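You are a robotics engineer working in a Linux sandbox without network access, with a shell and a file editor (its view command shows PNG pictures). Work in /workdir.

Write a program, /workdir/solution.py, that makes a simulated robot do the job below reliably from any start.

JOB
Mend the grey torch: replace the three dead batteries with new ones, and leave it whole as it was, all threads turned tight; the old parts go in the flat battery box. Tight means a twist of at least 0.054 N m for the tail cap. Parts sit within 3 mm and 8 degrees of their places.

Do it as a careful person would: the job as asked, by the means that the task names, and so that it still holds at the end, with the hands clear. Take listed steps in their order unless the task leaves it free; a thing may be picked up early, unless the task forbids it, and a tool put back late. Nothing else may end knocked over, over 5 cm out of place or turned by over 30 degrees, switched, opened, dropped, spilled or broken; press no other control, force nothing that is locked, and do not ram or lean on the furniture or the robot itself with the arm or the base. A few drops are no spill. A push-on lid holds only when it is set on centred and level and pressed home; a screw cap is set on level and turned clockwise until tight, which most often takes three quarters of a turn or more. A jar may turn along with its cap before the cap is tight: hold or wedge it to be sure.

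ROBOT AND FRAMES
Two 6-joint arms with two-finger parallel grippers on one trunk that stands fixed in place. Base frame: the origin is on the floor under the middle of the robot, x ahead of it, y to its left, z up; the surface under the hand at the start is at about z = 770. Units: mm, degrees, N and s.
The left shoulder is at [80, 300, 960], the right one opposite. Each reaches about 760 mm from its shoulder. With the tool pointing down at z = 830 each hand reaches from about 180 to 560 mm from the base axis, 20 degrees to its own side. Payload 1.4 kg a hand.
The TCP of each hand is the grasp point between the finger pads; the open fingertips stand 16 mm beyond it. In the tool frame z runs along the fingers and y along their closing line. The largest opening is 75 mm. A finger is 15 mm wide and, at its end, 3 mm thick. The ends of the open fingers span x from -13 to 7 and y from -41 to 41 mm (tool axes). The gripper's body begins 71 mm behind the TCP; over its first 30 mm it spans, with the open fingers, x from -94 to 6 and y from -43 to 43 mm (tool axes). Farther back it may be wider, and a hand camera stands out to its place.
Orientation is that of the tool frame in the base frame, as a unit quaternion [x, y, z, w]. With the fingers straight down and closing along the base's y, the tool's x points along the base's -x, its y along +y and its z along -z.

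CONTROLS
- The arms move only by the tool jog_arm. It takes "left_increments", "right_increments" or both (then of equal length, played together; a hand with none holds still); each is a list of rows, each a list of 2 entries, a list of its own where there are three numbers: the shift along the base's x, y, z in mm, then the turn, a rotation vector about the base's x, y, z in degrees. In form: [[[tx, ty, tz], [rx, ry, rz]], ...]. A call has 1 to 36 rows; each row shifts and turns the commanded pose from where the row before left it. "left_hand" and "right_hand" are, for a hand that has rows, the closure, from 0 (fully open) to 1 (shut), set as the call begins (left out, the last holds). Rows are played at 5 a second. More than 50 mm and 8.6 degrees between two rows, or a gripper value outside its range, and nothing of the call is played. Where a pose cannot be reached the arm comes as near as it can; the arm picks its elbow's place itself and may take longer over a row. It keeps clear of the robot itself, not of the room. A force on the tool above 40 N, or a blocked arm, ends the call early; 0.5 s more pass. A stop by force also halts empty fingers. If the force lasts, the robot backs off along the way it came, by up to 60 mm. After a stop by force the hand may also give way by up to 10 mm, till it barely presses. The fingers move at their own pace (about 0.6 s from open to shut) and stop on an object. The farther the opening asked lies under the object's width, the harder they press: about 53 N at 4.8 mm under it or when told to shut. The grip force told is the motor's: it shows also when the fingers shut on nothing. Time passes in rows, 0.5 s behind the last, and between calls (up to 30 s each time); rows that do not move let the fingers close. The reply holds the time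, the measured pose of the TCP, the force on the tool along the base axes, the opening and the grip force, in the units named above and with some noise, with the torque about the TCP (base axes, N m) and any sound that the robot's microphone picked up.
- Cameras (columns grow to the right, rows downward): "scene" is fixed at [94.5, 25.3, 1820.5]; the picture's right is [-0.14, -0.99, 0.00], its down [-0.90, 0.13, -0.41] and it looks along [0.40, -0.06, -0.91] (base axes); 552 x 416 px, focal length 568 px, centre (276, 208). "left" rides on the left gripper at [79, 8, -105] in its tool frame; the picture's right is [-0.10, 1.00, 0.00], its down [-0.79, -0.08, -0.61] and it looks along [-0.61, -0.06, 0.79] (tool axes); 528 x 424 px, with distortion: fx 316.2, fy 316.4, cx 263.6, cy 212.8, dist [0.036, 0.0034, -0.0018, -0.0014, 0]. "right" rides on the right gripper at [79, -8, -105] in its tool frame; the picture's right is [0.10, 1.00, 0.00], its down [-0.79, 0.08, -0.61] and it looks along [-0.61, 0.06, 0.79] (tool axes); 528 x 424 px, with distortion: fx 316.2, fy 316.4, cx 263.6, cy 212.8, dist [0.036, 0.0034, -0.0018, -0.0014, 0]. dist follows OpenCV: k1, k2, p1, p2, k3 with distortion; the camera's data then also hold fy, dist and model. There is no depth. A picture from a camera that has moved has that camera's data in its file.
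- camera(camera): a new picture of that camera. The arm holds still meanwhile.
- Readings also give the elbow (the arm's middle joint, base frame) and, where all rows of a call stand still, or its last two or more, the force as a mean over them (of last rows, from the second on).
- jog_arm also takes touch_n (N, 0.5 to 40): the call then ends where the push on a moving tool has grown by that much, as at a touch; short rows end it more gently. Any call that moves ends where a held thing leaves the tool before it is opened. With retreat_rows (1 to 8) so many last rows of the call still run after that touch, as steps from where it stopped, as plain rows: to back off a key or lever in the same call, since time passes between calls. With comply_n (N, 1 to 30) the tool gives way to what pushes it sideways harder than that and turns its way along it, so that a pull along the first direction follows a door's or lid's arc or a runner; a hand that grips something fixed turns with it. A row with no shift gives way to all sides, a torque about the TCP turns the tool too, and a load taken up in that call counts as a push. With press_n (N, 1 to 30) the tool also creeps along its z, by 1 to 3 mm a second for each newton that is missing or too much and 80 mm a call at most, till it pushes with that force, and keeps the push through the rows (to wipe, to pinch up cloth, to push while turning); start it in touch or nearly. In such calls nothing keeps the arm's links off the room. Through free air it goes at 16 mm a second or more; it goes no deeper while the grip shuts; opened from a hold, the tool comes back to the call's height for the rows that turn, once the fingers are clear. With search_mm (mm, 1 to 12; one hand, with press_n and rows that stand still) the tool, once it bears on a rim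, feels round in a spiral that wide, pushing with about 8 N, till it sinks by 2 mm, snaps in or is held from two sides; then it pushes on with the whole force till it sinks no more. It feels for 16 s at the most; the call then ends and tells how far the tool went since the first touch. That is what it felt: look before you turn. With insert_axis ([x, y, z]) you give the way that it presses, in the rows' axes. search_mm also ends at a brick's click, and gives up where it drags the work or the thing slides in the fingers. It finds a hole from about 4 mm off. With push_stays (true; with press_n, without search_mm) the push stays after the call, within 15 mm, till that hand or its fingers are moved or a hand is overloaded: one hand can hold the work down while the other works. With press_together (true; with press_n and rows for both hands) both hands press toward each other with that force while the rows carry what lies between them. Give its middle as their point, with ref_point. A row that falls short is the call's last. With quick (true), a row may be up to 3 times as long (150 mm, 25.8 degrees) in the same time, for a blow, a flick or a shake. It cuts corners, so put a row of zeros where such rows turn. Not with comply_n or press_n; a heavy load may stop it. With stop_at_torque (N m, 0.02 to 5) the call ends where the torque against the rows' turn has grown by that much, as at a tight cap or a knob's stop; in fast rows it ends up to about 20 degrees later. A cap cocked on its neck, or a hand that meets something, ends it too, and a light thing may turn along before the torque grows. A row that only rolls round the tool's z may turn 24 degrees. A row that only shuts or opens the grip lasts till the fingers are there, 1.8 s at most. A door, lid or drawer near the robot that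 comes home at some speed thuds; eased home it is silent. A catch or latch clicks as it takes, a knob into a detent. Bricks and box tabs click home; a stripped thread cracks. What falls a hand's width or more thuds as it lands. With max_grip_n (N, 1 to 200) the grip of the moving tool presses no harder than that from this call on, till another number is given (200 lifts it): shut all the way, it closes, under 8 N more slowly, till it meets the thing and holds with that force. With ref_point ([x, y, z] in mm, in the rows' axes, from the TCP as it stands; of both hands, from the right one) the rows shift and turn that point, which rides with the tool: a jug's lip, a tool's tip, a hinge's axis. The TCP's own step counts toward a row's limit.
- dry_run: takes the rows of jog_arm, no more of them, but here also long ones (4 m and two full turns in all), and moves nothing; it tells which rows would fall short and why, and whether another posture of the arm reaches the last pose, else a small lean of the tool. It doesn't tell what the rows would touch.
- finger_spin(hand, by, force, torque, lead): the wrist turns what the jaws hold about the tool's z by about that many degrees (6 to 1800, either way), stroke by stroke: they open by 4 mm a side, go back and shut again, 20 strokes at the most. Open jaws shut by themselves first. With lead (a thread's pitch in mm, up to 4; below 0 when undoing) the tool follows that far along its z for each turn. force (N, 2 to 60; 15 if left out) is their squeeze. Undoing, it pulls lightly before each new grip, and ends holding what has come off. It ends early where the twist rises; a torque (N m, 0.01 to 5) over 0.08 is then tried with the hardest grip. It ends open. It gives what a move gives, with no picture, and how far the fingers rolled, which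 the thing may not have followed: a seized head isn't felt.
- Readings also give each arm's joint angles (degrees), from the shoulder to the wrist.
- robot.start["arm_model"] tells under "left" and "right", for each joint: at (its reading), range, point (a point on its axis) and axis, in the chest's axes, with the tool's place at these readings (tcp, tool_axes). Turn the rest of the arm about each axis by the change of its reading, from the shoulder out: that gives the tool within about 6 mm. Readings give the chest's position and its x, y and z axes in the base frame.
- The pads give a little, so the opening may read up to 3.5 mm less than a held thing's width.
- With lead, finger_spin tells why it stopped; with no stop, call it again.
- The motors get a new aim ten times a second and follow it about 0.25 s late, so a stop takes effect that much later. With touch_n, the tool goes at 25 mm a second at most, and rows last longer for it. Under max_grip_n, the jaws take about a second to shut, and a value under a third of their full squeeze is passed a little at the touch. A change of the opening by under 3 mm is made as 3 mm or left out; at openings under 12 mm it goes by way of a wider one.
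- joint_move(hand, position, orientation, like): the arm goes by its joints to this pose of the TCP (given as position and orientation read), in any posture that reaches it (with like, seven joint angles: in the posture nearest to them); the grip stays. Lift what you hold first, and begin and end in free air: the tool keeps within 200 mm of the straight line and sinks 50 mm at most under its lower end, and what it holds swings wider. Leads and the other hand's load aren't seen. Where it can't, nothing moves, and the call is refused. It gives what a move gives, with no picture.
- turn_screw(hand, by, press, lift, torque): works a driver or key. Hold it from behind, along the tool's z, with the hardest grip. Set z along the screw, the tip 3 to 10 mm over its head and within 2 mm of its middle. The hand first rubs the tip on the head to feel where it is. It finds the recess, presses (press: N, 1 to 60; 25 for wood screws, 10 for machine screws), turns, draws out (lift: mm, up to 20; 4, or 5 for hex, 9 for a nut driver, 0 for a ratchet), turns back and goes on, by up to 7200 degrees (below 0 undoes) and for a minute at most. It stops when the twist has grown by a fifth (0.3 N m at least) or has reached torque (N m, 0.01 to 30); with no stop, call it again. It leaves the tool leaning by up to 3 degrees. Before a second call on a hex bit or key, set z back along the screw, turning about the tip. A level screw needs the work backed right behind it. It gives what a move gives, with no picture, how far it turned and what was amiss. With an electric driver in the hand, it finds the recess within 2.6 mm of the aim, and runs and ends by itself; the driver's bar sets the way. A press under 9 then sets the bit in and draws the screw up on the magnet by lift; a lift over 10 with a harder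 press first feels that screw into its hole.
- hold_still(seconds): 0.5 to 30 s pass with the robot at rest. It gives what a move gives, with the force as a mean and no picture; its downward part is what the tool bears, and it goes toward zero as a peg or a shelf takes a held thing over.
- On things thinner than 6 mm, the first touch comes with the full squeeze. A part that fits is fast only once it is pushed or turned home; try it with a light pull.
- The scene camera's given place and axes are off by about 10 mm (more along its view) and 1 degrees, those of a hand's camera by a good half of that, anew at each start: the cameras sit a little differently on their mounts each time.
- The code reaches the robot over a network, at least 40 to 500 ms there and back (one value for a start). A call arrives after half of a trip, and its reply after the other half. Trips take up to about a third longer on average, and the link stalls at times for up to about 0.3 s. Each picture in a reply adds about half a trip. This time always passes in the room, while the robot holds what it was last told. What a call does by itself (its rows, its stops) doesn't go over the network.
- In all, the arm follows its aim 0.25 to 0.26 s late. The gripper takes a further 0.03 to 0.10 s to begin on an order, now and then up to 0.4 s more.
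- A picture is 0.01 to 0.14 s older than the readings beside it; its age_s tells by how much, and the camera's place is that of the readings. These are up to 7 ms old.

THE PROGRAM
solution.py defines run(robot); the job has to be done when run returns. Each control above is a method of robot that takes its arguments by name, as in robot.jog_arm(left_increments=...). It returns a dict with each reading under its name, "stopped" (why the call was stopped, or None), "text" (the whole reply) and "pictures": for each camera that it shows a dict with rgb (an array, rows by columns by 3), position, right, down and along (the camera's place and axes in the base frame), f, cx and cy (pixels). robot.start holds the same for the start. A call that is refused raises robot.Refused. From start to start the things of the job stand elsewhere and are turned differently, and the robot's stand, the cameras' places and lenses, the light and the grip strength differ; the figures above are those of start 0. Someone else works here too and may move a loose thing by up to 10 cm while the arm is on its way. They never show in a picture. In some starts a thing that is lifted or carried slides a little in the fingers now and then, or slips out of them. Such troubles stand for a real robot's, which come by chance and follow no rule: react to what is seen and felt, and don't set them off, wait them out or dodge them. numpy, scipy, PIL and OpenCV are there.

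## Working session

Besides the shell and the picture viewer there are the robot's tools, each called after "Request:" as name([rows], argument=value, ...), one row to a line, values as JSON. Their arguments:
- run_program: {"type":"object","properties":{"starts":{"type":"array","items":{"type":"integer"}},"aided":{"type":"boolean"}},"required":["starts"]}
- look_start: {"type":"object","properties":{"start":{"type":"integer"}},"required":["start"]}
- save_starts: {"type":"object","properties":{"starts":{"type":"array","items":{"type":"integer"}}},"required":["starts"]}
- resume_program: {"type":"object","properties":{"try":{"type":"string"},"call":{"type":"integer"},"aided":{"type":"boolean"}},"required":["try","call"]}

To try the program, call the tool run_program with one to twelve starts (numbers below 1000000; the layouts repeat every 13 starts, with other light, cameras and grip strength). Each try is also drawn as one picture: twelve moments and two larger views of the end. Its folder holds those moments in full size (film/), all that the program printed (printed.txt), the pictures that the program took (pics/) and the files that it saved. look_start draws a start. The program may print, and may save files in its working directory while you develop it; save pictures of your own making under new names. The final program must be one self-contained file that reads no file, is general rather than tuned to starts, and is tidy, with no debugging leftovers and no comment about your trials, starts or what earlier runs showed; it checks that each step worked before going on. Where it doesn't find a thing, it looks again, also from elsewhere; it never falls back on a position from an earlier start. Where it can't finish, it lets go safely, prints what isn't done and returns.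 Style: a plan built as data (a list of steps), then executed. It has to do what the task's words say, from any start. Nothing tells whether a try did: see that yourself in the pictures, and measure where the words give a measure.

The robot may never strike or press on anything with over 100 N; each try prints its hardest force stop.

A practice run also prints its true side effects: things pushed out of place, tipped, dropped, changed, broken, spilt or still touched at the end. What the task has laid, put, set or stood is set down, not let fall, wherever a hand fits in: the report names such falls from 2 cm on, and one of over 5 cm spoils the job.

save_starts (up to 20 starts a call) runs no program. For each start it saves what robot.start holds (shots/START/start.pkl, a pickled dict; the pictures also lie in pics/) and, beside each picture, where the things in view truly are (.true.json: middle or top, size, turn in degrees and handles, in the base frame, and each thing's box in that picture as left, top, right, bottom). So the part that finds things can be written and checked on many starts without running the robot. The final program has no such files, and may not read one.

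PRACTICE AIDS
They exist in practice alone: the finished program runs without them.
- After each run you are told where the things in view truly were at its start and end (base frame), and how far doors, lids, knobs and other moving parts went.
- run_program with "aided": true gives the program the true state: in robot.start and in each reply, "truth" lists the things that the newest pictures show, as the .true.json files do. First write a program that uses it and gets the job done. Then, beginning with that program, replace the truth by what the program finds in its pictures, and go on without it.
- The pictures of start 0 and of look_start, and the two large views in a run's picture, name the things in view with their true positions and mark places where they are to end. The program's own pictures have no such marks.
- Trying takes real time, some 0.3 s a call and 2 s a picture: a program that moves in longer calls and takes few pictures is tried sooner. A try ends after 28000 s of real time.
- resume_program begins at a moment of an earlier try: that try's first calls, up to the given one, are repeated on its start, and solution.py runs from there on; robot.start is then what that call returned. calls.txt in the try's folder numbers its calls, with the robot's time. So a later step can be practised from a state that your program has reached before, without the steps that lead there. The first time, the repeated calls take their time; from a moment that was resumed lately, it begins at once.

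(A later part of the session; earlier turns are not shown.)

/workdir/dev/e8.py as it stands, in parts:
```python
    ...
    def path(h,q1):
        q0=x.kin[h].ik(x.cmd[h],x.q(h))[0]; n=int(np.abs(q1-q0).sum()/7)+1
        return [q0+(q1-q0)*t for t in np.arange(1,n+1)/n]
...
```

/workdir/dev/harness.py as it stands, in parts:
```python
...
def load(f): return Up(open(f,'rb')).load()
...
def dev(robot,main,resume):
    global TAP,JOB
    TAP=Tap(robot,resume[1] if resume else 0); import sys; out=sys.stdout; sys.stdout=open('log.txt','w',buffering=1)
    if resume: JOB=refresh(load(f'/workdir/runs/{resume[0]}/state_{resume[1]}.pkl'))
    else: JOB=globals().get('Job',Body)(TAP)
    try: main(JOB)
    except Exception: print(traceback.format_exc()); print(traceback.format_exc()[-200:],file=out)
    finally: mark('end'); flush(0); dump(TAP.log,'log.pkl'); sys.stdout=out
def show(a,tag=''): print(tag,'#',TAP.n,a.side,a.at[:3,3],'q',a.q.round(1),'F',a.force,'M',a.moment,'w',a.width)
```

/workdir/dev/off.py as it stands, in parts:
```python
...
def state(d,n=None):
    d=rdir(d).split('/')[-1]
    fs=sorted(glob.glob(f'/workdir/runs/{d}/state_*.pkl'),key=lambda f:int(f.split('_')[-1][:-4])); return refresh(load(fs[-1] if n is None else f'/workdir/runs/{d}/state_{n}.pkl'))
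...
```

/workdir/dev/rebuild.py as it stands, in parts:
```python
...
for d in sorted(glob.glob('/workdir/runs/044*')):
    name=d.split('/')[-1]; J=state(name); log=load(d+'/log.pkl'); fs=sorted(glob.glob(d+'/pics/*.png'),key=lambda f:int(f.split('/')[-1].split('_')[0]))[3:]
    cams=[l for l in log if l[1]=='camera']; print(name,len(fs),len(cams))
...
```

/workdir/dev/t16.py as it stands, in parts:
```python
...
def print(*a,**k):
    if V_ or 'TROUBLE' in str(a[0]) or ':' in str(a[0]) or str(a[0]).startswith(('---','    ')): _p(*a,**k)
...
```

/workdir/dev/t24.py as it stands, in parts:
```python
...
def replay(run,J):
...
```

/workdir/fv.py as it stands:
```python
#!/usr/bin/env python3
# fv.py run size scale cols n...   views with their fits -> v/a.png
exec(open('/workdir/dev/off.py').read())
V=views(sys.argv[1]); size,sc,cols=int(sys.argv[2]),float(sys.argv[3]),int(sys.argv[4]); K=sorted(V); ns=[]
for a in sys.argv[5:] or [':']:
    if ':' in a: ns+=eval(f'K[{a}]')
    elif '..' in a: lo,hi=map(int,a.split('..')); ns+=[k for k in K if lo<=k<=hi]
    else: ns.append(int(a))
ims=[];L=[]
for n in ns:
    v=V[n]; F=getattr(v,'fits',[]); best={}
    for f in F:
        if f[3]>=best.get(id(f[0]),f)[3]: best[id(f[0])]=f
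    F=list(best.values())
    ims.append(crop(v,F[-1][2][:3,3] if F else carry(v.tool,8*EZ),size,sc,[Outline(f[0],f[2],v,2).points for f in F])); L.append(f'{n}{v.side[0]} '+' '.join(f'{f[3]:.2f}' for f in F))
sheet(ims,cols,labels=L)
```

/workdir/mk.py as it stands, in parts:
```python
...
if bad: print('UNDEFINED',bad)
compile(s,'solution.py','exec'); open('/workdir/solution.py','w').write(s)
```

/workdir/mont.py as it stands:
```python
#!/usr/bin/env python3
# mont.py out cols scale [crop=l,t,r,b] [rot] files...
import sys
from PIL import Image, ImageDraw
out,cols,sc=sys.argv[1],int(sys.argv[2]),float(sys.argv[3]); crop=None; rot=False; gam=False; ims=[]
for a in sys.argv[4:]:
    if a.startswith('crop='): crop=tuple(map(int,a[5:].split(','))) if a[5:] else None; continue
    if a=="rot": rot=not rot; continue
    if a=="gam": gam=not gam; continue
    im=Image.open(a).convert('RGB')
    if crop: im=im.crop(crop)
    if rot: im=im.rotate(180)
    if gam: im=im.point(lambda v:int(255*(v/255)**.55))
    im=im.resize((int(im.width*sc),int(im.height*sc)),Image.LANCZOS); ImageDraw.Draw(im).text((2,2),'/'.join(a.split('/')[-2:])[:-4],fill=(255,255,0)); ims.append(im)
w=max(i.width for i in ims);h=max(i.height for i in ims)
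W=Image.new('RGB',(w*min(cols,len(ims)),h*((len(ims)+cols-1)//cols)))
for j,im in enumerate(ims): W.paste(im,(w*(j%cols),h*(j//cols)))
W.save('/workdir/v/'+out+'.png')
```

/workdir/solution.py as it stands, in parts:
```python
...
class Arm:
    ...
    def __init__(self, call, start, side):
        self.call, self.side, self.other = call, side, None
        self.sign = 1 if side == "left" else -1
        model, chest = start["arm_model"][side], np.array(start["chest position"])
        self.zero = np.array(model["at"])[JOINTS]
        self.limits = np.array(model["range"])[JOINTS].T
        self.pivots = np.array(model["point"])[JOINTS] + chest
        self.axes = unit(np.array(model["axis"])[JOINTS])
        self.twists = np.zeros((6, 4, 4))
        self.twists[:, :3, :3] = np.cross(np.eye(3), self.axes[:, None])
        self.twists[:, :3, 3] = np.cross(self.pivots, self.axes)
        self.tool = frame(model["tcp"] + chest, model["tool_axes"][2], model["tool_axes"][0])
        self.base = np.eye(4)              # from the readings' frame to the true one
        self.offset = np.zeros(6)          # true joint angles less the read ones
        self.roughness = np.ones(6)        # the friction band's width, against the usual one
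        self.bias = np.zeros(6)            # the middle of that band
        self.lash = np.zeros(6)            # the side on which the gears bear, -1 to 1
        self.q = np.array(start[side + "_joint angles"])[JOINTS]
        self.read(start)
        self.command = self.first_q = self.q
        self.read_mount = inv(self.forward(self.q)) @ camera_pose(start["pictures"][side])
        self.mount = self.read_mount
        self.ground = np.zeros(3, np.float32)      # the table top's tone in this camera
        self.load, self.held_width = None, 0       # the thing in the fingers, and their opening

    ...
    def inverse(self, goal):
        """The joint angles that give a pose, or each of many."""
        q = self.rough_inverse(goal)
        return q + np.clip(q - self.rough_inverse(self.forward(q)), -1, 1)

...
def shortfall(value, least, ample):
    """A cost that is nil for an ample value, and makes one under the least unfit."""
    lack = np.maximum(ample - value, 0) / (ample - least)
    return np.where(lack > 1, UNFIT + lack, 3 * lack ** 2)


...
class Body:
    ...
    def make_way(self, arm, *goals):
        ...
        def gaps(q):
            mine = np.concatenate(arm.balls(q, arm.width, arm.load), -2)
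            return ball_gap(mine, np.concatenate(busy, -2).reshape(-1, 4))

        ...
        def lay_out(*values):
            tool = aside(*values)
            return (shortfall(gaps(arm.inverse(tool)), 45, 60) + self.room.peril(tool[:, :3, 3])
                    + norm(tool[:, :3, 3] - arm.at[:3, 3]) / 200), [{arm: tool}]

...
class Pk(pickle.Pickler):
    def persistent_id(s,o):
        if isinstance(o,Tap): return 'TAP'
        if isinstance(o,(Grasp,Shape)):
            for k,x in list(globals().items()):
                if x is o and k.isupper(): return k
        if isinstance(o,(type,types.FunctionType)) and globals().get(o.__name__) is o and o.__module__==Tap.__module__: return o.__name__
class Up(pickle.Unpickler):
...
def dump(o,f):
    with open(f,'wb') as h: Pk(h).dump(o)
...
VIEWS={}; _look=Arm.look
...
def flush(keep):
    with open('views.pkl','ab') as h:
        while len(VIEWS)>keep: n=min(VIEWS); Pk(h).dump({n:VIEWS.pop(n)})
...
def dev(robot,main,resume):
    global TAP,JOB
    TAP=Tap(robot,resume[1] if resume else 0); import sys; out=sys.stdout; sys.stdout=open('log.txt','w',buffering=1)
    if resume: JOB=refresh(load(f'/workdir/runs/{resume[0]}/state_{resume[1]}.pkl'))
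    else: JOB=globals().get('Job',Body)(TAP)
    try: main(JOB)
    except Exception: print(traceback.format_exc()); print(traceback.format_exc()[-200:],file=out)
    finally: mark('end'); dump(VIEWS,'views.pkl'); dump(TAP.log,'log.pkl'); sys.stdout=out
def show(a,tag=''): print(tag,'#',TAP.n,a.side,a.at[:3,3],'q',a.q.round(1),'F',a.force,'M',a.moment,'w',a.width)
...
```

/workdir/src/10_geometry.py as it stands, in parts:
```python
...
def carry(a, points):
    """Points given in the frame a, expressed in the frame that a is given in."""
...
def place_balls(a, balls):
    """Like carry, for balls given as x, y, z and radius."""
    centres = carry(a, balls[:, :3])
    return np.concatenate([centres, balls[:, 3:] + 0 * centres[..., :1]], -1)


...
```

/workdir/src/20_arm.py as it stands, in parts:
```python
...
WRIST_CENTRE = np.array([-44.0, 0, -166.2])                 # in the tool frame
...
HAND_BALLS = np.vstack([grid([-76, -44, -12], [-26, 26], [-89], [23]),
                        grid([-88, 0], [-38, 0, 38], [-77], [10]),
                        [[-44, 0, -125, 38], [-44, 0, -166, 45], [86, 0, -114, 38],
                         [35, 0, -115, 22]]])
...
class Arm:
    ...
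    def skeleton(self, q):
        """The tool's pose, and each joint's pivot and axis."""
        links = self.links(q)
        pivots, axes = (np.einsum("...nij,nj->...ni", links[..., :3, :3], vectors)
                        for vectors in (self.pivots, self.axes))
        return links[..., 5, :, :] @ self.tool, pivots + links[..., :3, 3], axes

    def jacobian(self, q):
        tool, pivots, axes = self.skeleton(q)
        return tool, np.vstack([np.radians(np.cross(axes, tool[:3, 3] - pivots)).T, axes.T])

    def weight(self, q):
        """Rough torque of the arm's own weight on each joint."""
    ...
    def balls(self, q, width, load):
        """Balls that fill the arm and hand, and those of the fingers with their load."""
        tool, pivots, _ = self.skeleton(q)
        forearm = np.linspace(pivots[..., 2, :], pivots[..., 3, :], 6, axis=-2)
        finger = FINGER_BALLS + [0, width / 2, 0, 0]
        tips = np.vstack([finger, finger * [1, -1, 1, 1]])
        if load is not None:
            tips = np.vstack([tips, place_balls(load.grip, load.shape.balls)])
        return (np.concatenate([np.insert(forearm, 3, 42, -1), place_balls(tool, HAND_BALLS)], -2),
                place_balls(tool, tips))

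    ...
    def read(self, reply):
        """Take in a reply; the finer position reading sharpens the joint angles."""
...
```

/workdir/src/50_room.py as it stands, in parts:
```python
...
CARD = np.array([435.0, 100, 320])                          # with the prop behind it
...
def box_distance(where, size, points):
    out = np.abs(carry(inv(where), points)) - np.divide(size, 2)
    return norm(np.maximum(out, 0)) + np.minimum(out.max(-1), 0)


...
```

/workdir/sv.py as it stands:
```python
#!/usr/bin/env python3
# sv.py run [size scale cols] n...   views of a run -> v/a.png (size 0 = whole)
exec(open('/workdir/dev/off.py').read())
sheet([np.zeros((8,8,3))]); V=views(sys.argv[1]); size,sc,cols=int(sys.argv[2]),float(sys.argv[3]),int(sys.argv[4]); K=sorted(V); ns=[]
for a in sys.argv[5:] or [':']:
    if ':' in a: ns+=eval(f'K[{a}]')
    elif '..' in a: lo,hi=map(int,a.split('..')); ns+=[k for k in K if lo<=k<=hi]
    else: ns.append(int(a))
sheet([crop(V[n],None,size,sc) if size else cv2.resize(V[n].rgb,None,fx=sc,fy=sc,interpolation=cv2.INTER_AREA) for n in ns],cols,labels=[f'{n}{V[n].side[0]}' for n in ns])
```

View /workdir/runs/044_start15/film.png

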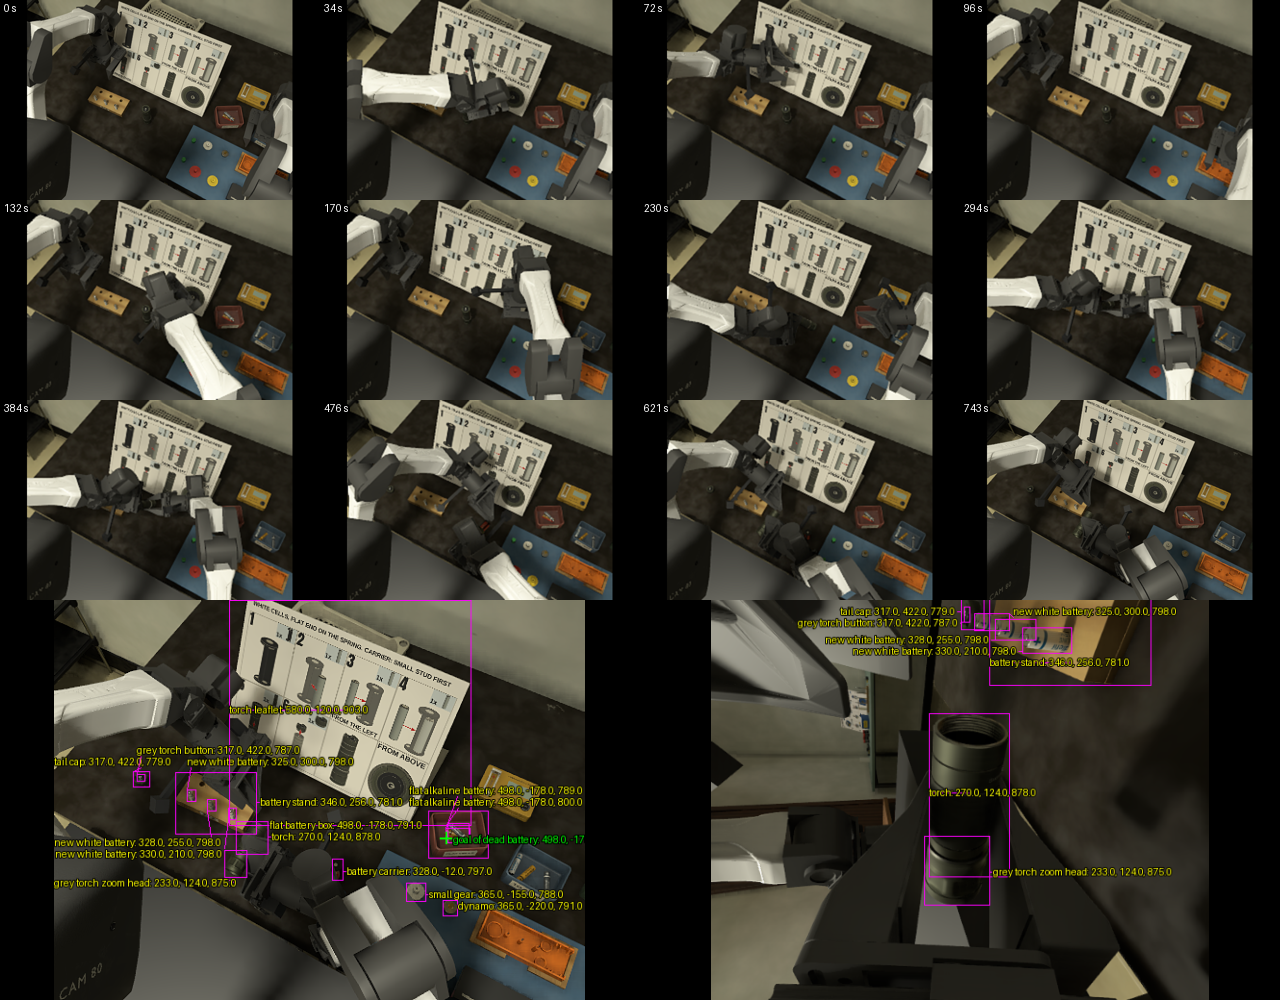

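```bash
cd /workdir; cat src/50_room.py; cat > dev/t43.py <<'E'
exec(open('/workdir/dev/off.py').read())
J=state('044_start15'); a=J.left
T,P,A=a.skeleton(np.array([0,0,90,0,90,0.])); print(P,A,T,carry(T,WRIST_CENTRE))
E
python3 dev/t43.py; ls runs/044_start15/film
```

```text
# ---------------------------------------------------------------- the room

MAP_STEP = 4.0
MAP = grid(np.arange(140, 800, MAP_STEP), np.arange(-560, 560, MAP_STEP), [0]).reshape(165, -1, 3)
STAND = np.array([150.0, 68, 22])
BOX = np.array([95.0, 75, 42])
BOX_SHAPE = Block(BOX, "red")
CLUTTER_HEIGHT = 44
CARD = np.array([435.0, 100, 320])                          # with the prop behind it
CARD_LEAN = 27


def colour_map(views, height):
    """Lightness, redness and yellowness over the map, for what lies at a height."""
    seen = [view.values(view.colour(), MAP + height * EZ) for view in views]
    return np.moveaxis(consensus(seen), -1, 0)


def opened(mask, size):
    return cv2.morphologyEx(mask.astype(np.uint8), cv2.MORPH_OPEN, np.ones((size, size))) > 0


def wooden(light, red, yellow):
    return (light > 0.3) & (red > 0) & (red + yellow > 0.17) & (yellow < 0.6)


def reddish(light, red, yellow):
    return (red > 0.2) & (yellow < 0.25)


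def bright_red(light, red, yellow):
    return red > 0.45


def white(light, red, yellow):
    return (light > 0.5) & (np.abs(red) < 0.2) & (yellow < 0.08)


def olive(light, red, yellow):
    return (np.abs(cv2.GaussianBlur(red, (0, 0), 2) + 0.11) < 0.07) & (light < 1)


def power_symbol(light, red, yellow):
    """A small light mark with nothing as light all around it."""
    spots = []
    for radius in 6, 9, 13:
        ring = cv2.circle(np.zeros((2 * radius + 1,) * 2, np.uint8), (radius, radius), radius, 1)
        blurred = cv2.GaussianBlur(light, (0, 0), radius / 4)
        spots.append(blurred - cv2.dilate(blurred, ring))
    return np.clip(cv2.dilate(np.max(spots, 0) * (np.abs(red) < 0.25), np.ones((13, 13))) * 3, 0, 1)


def sightings(views, likeness, size, height, allowed=True, count=1):
    """The places at a height where an oblong patch of a certain look stands out most, as
    poses with x along the patch, each with how well it matches (about 0 to 1)."""
    images = [np.float32(likeness(*cv2.split(view.colour()))) for view in views]
    seen = [view.values(image, MAP + height * EZ) for view, image in zip(views, images)]
    seen = np.nansum(seen, 0) / np.maximum(np.isfinite(seen).sum(0), min(len(views), 2.5))
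    half = int(size[0] * 0.6 / MAP_STEP) + 4
    offsets = grid(*[np.arange(-half, half + 1) * MAP_STEP] * 2, [0]).reshape(2 * half + 1, -1, 3)
    yaws, matches = np.arange(0, 180, 180 if size[0] == size[1] else 4), []
    for yaw in yaws:
        out = (np.abs(offsets @ turn(yaw * EZ))[..., :2] - np.divide(size[:2], 2)).max(-1)
        rim, around = (out < 0) & (out > -14), (out > 1) & (out < 13)
        matches.append(cv2.filter2D(seen, -1, rim / rim.sum() - around / around.sum()))
    match, yaws, found = np.max(matches, 0) * allowed, yaws[np.argmax(matches, 0)], []
    for _ in range(count):
        best = np.unravel_index(match.argmax(), match.shape)
        found.append((pose(MAP[best] + height * EZ, turn(yaws[best] * EZ)), match[best]))
        match[norm(MAP - MAP[best]) < 20] = 0
    return found


def box_distance(where, size, points):
    out = np.abs(carry(inv(where), points)) - np.divide(size, 2)
    return norm(np.maximum(out, 0)) + np.minimum(out.max(-1), 0)


class Room:
    """The table, and what stands on it besides the torch's parts and the cells."""

    def __init__(self, views):
        self.top = TABLE_Z - 2.5
        light, red, yellow = colour_map(views, self.top)
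        bare = (light < 0.55) & (np.abs(red) < 0.17) & (np.abs(yellow) < 0.2)
        rows = opened(bare[:, 125:190].mean(1, keepdims=True) > 0.55, 13)
        self.edge = MAP[rows.argmax(), 0, 0]
        self.find_card((light > 0.85) & (np.abs(red) < 0.17) & (yellow < 0.08))
        self.stand = self.box = None
        self.find_stand(views)
        self.find_box(views)
        clutter = opened(~bare, 3) & (MAP[..., 0] > self.edge + 10)
        if self.stand is not None:
            clutter &= box_distance(self.stand, STAND, MAP + self.stand[2, 3] * EZ) > np.where(red > -0.17, 55, 0)
        self.clutter = MAP_STEP * cv2.distanceTransform(np.uint8(~clutter), cv2.DIST_L2, 5)

    def find_card(self, paper):
        paper = opened(paper & (MAP[..., 0] > self.edge + 150), 3)
        foot = MAP[paper.argmax(0), np.arange(paper.shape[1])][paper.any(0)]

        def on_line(choice):
            point, yaw = choice
            return np.abs((foot - point) @ heading(yaw)) < 6

        line = max(itertools.product(foot[::4], range(-30, 31)), key=lambda c: on_line(c).sum())
        foot = foot[on_line(line)]
        foot = max((foot[np.abs(foot[:, 1] - y - 212) <= 212] for y in foot[:, 1]), key=len)
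        corner = frame(foot[0] + self.top * EZ, EZ, foot[0] - foot[-1]) @ spin(-CARD_LEAN * EX)
        self.card = corner @ pose(CARD * [-0.49, 0.45, 0.47])

    def find_stand(self, views):
        [(where, match)] = sightings(views, wooden, STAND, self.top + STAND[2])
        print("stand", where[:3, 3], match)  #D
        self.stand = where if match > 0.5 else self.stand
        return match > 0.5

    def find_box(self, views):
        """The walls that face the cameras make the box seem nearer, until its edges are fitted."""
        [(where, match)] = sightings(views, reddish, BOX, self.top + BOX[2])
        views = [view for view in views if np.isfinite(view.values(view.tone, where[None, :3, 3])).all()]
        if match < 0.4 or not views:
            return False
        views = views[::len(views) // 8 + 1]
        away = np.mean([unit(where[:3, 3] - view.camera[:3, 3]) for view in views], 0) * (1 - EZ)
        self.box, strength = fit_shape(BOX_SHAPE, moved(where, 20 * away), [7, 7, 1, 0, 0, 5], views)
        print("box", where[:3, 3], match, self.box[:3, 3], strength)  #D
        return True

    def distance(self, points):
        """How far points are from everything but the table top."""
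        beside = sample(self.clutter, ((points - MAP[0, 0]) / MAP_STEP)[..., 1::-1])
        above = points[..., 2] - self.top - CLUTTER_HEIGHT
        gaps = [np.where(beside > 0, np.hypot(beside, np.maximum(above, 0)), above),
                box_distance(self.card, CARD, points),
                box_distance(pose([0, 0, 850]), [270, 900, 130], points)]
        gaps += [box_distance(back(where, size[2] / 2), size, points)
                 for where, size in ((self.stand, STAND), (self.box, BOX)) if where is not None]
        return np.min(gaps, 0)

    def before_card(self, points):
        spots = points * [1, 1, 0] + self.top * EZ
        across, behind, _ = np.moveaxis(carry(inv(self.card), spots), -1, 0)
        return (np.abs(across) > CARD[0] / 2) | (behind < -CARD[1] / 2)

    def leeway(self, points):
        """How much bare table there is around the spots under some points."""
        spots = points * [1, 1, 0] + (self.top + 5) * EZ
        return np.minimum(self.distance(spots), spots[..., 0] - self.edge)

    def peril(self, points):
        """A cost for holding something high up, or not over bare table."""
        return (np.maximum(60 - self.leeway(points), 0) / 50 + (points[..., 2] - self.top) / 100
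                + np.maximum(self.edge + 90 - points[..., 0], 0) / 50)


[[  60.03  298.13  918.41]
 [  79.95  298.19  959.34]
 [  79.49  298.54 1223.38]
 [ 324.34  298.76 1283.77]
 [ 398.23  298.82 1323.39]
 [ 433.64  298.74 1284.  ]] [[ 0. -0. -1.]
 [-0.  1. -0.]
 [-0.  1. -0.]
 [-0.  1. -0.]
 [-0.  0.  1.]
 [-1. -0. -0.]] [[   0.     -0.      1.    564.67]
 [  -0.      1.      0.    298.75]
 [  -1.     -0.      0.   1240.24]
 [   0.      0.      0.      1.  ]] [ 398.39  298.77 1283.94]
00_0s.png
01_34s.png
02_72s.png
03_96s.png
04_132s.png
05_170s.png
06_230s.png
07_294s.png
08_384s.png
09_476s.png
10_621s.png
11_743s.png
```

```bash
cd /workdir; cat > dev/t42.py <<'E'
exec(open('/workdir/dev/off.py').read())
import re
for d in sorted(glob.glob('/workdir/runs/044*')):
    name=d.split('/')[-1]; J=state(name); log=load(d+'/log.pkl'); low=[]
    for n,nm,kw,r in log:
        if 'left_position' in r:
            for a in J.arms: a.read(r); a.load=None
            m=re.search(r'the (\w+) forearm leant on something, up to (\d+)',r['text'])
            for a in J.arms:
                T,P,A=a.skeleton(a.true_q); D=box_distance(J.room.card,CARD,np.array([P[3],P[4],P[4]+25*A[4],P[4]+50*A[4]]))
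                low.append((*D[[2,0,1,3]].round().astype(int).tolist(),a.side[0],n,int(m[2]) if m and m[1]==a.side else 0))
    low=sorted(low); seen=set(); print(name,[l for l in low[:60] if l[0]<75 and (l[0]//3,l[-1]>0) not in seen and not seen.add((l[0]//3,l[-1]>0))])
E
python3 dev/t42.py; ./mont.py a 2 1.6 runs/044_start15/film/01_34s.png runs/044_start15/film/02_72s.png runs/044_start15/film/09_476s.png runs/044_start15/film/07_294s.png
```

```text
044_start13 []
044_start14 [(47, 132, 67, 26, 'l', 360, 0), (48, 133, 68, 27, 'l', 363, 0), (53, 140, 74, 32, 'l', 703, 0), (54, 140, 75, 32, 'l', 700, 0), (64, 150, 84, 43, 'l', 358, 0), (67, 154, 89, 46, 'l', 698, 0), (69, 153, 88, 54, 'l', 740, 0)]
044_start15 [(0, 56, 25, -24, 'l', 324, 9), (3, 61, 28, -21, 'l', 402, 0), (4, 61, 29, -20, 'l', 322, 5), (8, 57, 32, -17, 'l', 278, 5), (8, 64, 32, -17, 'l', 364, 0), (9, 58, 33, -16, 'l', 277, 8), (12, 60, 36, -13, 'l', 276, 0), (14, 89, 36, -8, 'l', 248, 18), (17, 80, 42, -8, 'l', 224, 15), (17, 80, 42, -8, 'l', 225, 0), (18, 85, 43, -7, 'l', 281, 0), (21, 96, 46, -3, 'l', 327, 0), (26, 94, 51, 2, 'l', 273, 0), (27, 95, 52, 2, 'l', 279, 4), (27, 102, 51, 3, 'l', 319, 0), (30, 99, 54, 5, 'l', 222, 0), (34, 105, 58, 9, 'l', 221, 0), (37, 113, 61, 12, 'l', 403, 0), (45, 120, 69, 20, 'l', 361, 0), (49, 132, 72, 25, 'l', 283, 0), (55, 139, 78, 31, 'l', 270, 0), (61, 148, 83, 38, 'l', 330, 0), (63, 151, 86, 41, 'l', 316, 0), (67, 130, 55, 79, 'r', 125, 0)]
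044_start17 [(51, 137, 69, 33, 'l', 100, 0), (54, 140, 72, 36, 'l', 104, 0), (71, 150, 88, 57, 'l', 445, 0), (72, 112, 51, 94, 'r', 643, 0)]
044_start18 [(71, 154, 89, 53, 'l', 341, 0), (72, 155, 90, 53, 'l', 340, 0)]
044_start20 [(25, 95, 49, 1, 'l', 219, 18), (25, 95, 49, 1, 'l', 220, 0), (30, 102, 54, 6, 'l', 216, 0), (50, 128, 72, 27, 'l', 245, 0), (52, 131, 75, 30, 'l', 247, 0), (64, 149, 83, 45, 'l', 356, 0), (67, 152, 86, 47, 'l', 352, 0), (69, 155, 91, 47, 'l', 214, 0), (72, 111, 54, 91, 'r', 345, 0)]
044_start21 [(-3, 60, 20, -26, 'l', 224, 11), (3, 81, 25, -19, 'l', 227, 0), (6, 84, 28, -16, 'l', 228, 0), (14, 93, 35, -8, 'l', 223, 6), (16, 97, 37, -6, 'l', 221, 10), (30, 122, 48, 12, 'l', 246, 0), (40, 129, 58, 21, 'l', 232, 0), (44, 132, 62, 25, 'l', 231, 0), (45, 133, 64, 26, 'l', 218, 0), (55, 95, 32, 79, 'r', 313, 0), (63, 99, 41, 86, 'r', 312, 0), (68, 159, 88, 48, 'l', 204, 0), (69, 159, 84, 54, 'l', 244, 0), (74, 165, 89, 58, 'l', 235, 0)]
044_start23 [(42, 131, 65, 20, 'l', 694, 0), (54, 143, 76, 31, 'l', 690, 0), (57, 141, 76, 41, 'l', 358, 0), (61, 151, 84, 39, 'l', 702, 0), (67, 142, 82, 57, 'l', 534, 0), (71, 157, 91, 53, 'l', 355, 0), (72, 158, 92, 54, 'l', 356, 0)]
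044_start25 [(21, 106, 40, 3, 'l', 270, 0), (22, 107, 40, 4, 'l', 268, 7), (40, 127, 63, 18, 'l', 506, 0), (45, 128, 57, 32, 'l', 244, 0)]
```

View /workdir/v/a.png

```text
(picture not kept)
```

```bash
cd /workdir; python3 - <<'E'
import sys; sys.path.insert(0,'/workdir/dev'); from ed import *
sub('20','''        tool, pivots, _ = self.skeleton(q)
        forearm = np.linspace(pivots[..., 2, :], pivots[..., 3, :], 6, axis=-2)
''','''        tool, pivots, axes = self.skeleton(q)
        forearm = np.insert(np.linspace(pivots[..., 2, :], pivots[..., 3, :], 6, axis=-2), 3, 42, -1)
        motor = np.insert(pivots[..., 4:5, :] + 25 * self.sign * axes[..., 4:5, :], 3, 38, -1)
''','''        return (np.concatenate([np.insert(forearm, 3, 42, -1), place_balls(tool, HAND_BALLS)], -2),''','''        return (np.concatenate([forearm, motor, place_balls(tool, HAND_BALLS)], -2),''')
E
sed -i 's/a=J.left/a=J.right/' dev/t43.py; python3 dev/t43.py | head -12
./lg 044_start18 | grep -A28 "take out the carrier 2" | cut -c1-150; ./sv.py 044_start18 170 1.75 5 258..312
```

```text
[[  57.05 -292.47  919.95]
 [  77.05 -292.42  960.85]
 [  77.09 -292.41 1224.84]
 [ 322.07 -292.42 1284.87]
 [ 396.16 -292.52 1324.3 ]
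 [ 431.37 -292.48 1284.81]] [[ 0.  0.  1.]
 [ 0.  1. -0.]
 [ 0.  1. -0.]
 [ 0.  1. -0.]
 [-0. -0. -1.]
 [ 1. -0. -0.]] [[  -0.      0.      1.    562.39]
 [  -0.      1.     -0.   -292.48]
== mark 250 t=461 take out the carrier 20:05 228 MB
 choose set down the torch [ 458.86 -170.82 -5.92 -180. -0.02 0.51] 0.16
 choose make way [367.58 -40.45 850. 2.03] 1.39
 measure 253 r torch [-0.3 0.5 1.3 -0. -0.8 -0. ] 0.69
 unsettled 263 [ 0.78 0.37 1.24 0.11 -0.66 0.06]
 measure 268 r torch [ 0.1 -0.1 -1.4 -0. -0.3 -0.2] 0.61
 choose hand over the carrier [359.01 35.4 850.35 -24.37 11.54 -71.43 46.72 0.66] 2.06
 measure 274 l carrier [ 1.2 -2.9 0.6 -4.1 0.9 1.5] 0.38
 measure 277 r carrier [ -2.4 -0.5 1.8 -15. 6.4 -2.9] 0.42
 measure 280 r carrier [ 2.6 3.2 -1. -13.2 5. -4.5] 0.39
 measure 283 r carrier [-2.8 -2.9 3.3 17.6 -7.3 3.3] 0.41
 grip 288 carrier 52.6
 askew [105.26 134.74 14.74]
 choose pull a cell [ 411.97 -81.93 853.28 -177.03 23.51 -65.48 -22.6 0.31] 1.72
 measure 295 r carrier [ 0.8 -0.3 -1. 1.4 0.1 -0.7] 0.32
 measure 298 l carrier [-0.4 2. -3.6 0.5 0.7 -0.3] 0.34
 measure 302 l carrier [ 1.6 -3.2 4.8 -10.6 -1.1 4.5] 0.37
 ring [0.05 0.49]
 grip 0.0
pull out dead cell 1: the left hand got no proper hold of the dead cell
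 TROUBLE 318 ['carry_out', 'pull_cell', 'grip']
 askew [103.74 136.26 16.26]
 choose pull a cell [ 428.04 -89.54 854.24 -176.97 15.59 -61.76 48.94 1. ] 0.95
 measure 324 r carrier [-1.9 0.2 -1.8 10.6 0.6 -2.1] 0.34
 measure 327 l carrier [ 2.3 2.1 -3.5 20.5 0.4 -7.8] 0.4
 unsettled 337 [-6.56 4.46 26.85 2.04 3.11 -2.09]
pull out dead cell 1: the left hand cannot reach that far
 TROUBLE 337 ['carry_out', 'pull_cell', 'close_in', 'go', 'line', 'solve']
 askew [103.95 136.05 16.05]
```

View /workdir/v/a.png

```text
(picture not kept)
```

```bash
cd /workdir
cat > dev/replay.py <<'E'
# replay.py rundir : run that try's own solution against its recorded replies
import sys,os,glob,json,pickle,cv2
d=os.path.abspath(sys.argv[1]); src=open(d+'/solution.py').read()
src=src.replace("shortfall(gaps(arm.inverse(tool)), 45, 60)","shortfall(np.concatenate([gaps(p) for p in np.array_split(arm.inverse(tool),20)]), 45, 60)").replace("dump(VIEWS,'views.pkl');","flush(0);")
log=pickle.load(open(d+'/log.pkl','rb')); fs=sorted(glob.glob(d+'/pics/*.png'),key=lambda f:int(f.split('/')[-1].split('_')[0]))
def pic(f): p=json.load(open(f[:-3]+'json')); p['rgb']=cv2.imread(f)[:,:,::-1].copy(); return p
s=d.split('start')[-1]
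class R:
    start=pickle.load(open(f'/workdir/shots/{s}/start.pkl','rb')); k=0; p=3
    def __getattr__(s,name):
        def f(**kw):
            n,nm,kw0,r=log[s.k]; s.k+=1; assert nm==name,('diverged',n); r=dict(r)
            if nm=='camera': r['pictures']={kw['camera']:pic(fs[s.p])}; s.p+=1
            return r
        return f
os.makedirs(d+'/re',exist_ok=True); os.chdir(d+'/re'); os.system('rm -f *')
G={'__name__':'sol'}; exec(src,G); r=R(); G['run'](r); print(s,'replayed',r.k,'of',len(log))
E
ls shots
```

```text
0
1
10
11
12
2
3
4
5
6
7
8
9
```

Request:
save_starts(starts=[13,14,15,17,18,20,21,23,25])

```text
shots/13: start.pkl, pics/000_scene.true.json, pics/000_right.true.json, pics/000_left.true.json
shots/14: start.pkl, pics/000_scene.true.json, pics/000_right.true.json, pics/000_left.true.json
shots/15: start.pkl, pics/000_scene.true.json, pics/000_right.true.json, pics/000_left.true.json
shots/17: start.pkl, pics/000_scene.true.json, pics/000_right.true.json, pics/000_left.true.json
shots/18: start.pkl, pics/000_scene.true.json, pics/000_right.true.json, pics/000_left.true.json
shots/20: start.pkl, pics/000_scene.true.json, pics/000_right.true.json, pics/000_left.true.json
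shots/21: start.pkl, pics/000_scene.true.json, pics/000_right.true.json, pics/000_left.true.json
shots/23: start.pkl, pics/000_scene.true.json, pics/000_right.true.json, pics/000_left.true.json
shots/25: start.pkl, pics/000_scene.true.json, pics/000_right.true.json, pics/000_left.true.json
```

```bash
cd /workdir; export OMP_NUM_THREADS=1 OPENBLAS_NUM_THREADS=1; time (for s in 18 21; do python3 dev/replay.py runs/044_start$s & done; wait); diff <(cut -c1-60 runs/044_start18/log.txt) <(cut -c1-60 runs/044_start18/re/log.txt) | grep -v mark | head -8
```

```text
18 replayed 445 of 445
21 replayed 607 of 607
4c4
---
16c16
---
28c28
---
52c52
---
real	0m38.854s
user	1m4.576s
sys	0m1.658s
```

```bash
cd /workdir; export OMP_NUM_THREADS=1 OPENBLAS_NUM_THREADS=1; echo 13 14 15 17 20 23 25 | tr ' ' '\n' | xargs -P2 -I{} python3 dev/replay.py runs/044_start{}; for d in runs/044_start*; do mv $d/re/views.pkl $d/views.pkl; rm -r $d/re; done; ./lg 044_start21 | grep -A22 "lay dead cell 2" | cut -c1-200; ./fv.py 044_start21 200 1.5 5 545..575
```

```text
13 replayed 667 of 667
14 replayed 1240 of 1240
15 replayed 420 of 420
17 replayed 710 of 710
20 replayed 488 of 488
25 replayed 632 of 632
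23 replayed 987 of 987
== mark 544 t=892 lay dead cell 2 aside 20:20 1591 MB
 choose pick up the new cell [45.14 0.5 ] 3.2
 measure 547 l new cell [-1.6 -1.3 -2.3 0. 0. 0. ] 0.28
fetch new cell 2: the new cell is not where it should be
 TROUBLE 547 ['carry_out', 'fetch_cell', 'pick', 'close_in', 'measure']
 choose look [ -0.13 -0.38 -60.72 310. ] 0.41
 choose look [ 0.37 -0.16 -82.09 310. ] 0.17
 choose look [ 0.19 0.36 -98.9 310. ] 0.26
stand [368. 164. 789.5] 0.8622548106829491
 cells [(([377., 116., 795.]), 0.01), (([342., 122., 795.]), 0.01), (([385., 159., 795.]), -0.01), (([353., 167., 796.]), 0.49), (([394., 207., 795.]), 0.03), (([361., 211., 796.]), 0.52)]
 choose pick up the new cell [41.69 0.5 ] 3.21
 measure 559 l new cell [-1.9 -0.4 -2.2 0. 0. 0. ] 0.3
fetch new cell 2: the new cell is not where it should be
 TROUBLE 559 ['carry_out', 'fetch_cell', 'pick', 'close_in', 'measure']
 choose look [ -0.13 -0.38 -62.11 310.37] 0.4
 choose look [ 0.37 -0.16 -90.11 310.67] 0.17
 choose look [ 0.19 0.36 -108.39 310.01] 0.26
stand [368. 164. 789.5] 0.8587329532123056
 cells [(([382., 116., 796.]), 0.01), (([342., 123., 795.]), -0.0), (([385., 160., 795.]), 0.0), (([353., 167., 796.]), 0.51), (([394., 207., 795.]), 0.01), (([361., 211., 796.]), 0.53)]
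 choose pick up the new cell [42.26 0.5 ] 3.24
 measure 571 l new cell [-1.4 -0.1 -2.3 0. -0. -0. ] 0.25
fetch new cell 2: the new cell is not where it should be
 TROUBLE 571 ['carry_out', 'fetch_cell', 'pick', 'close_in', 'measure']
```

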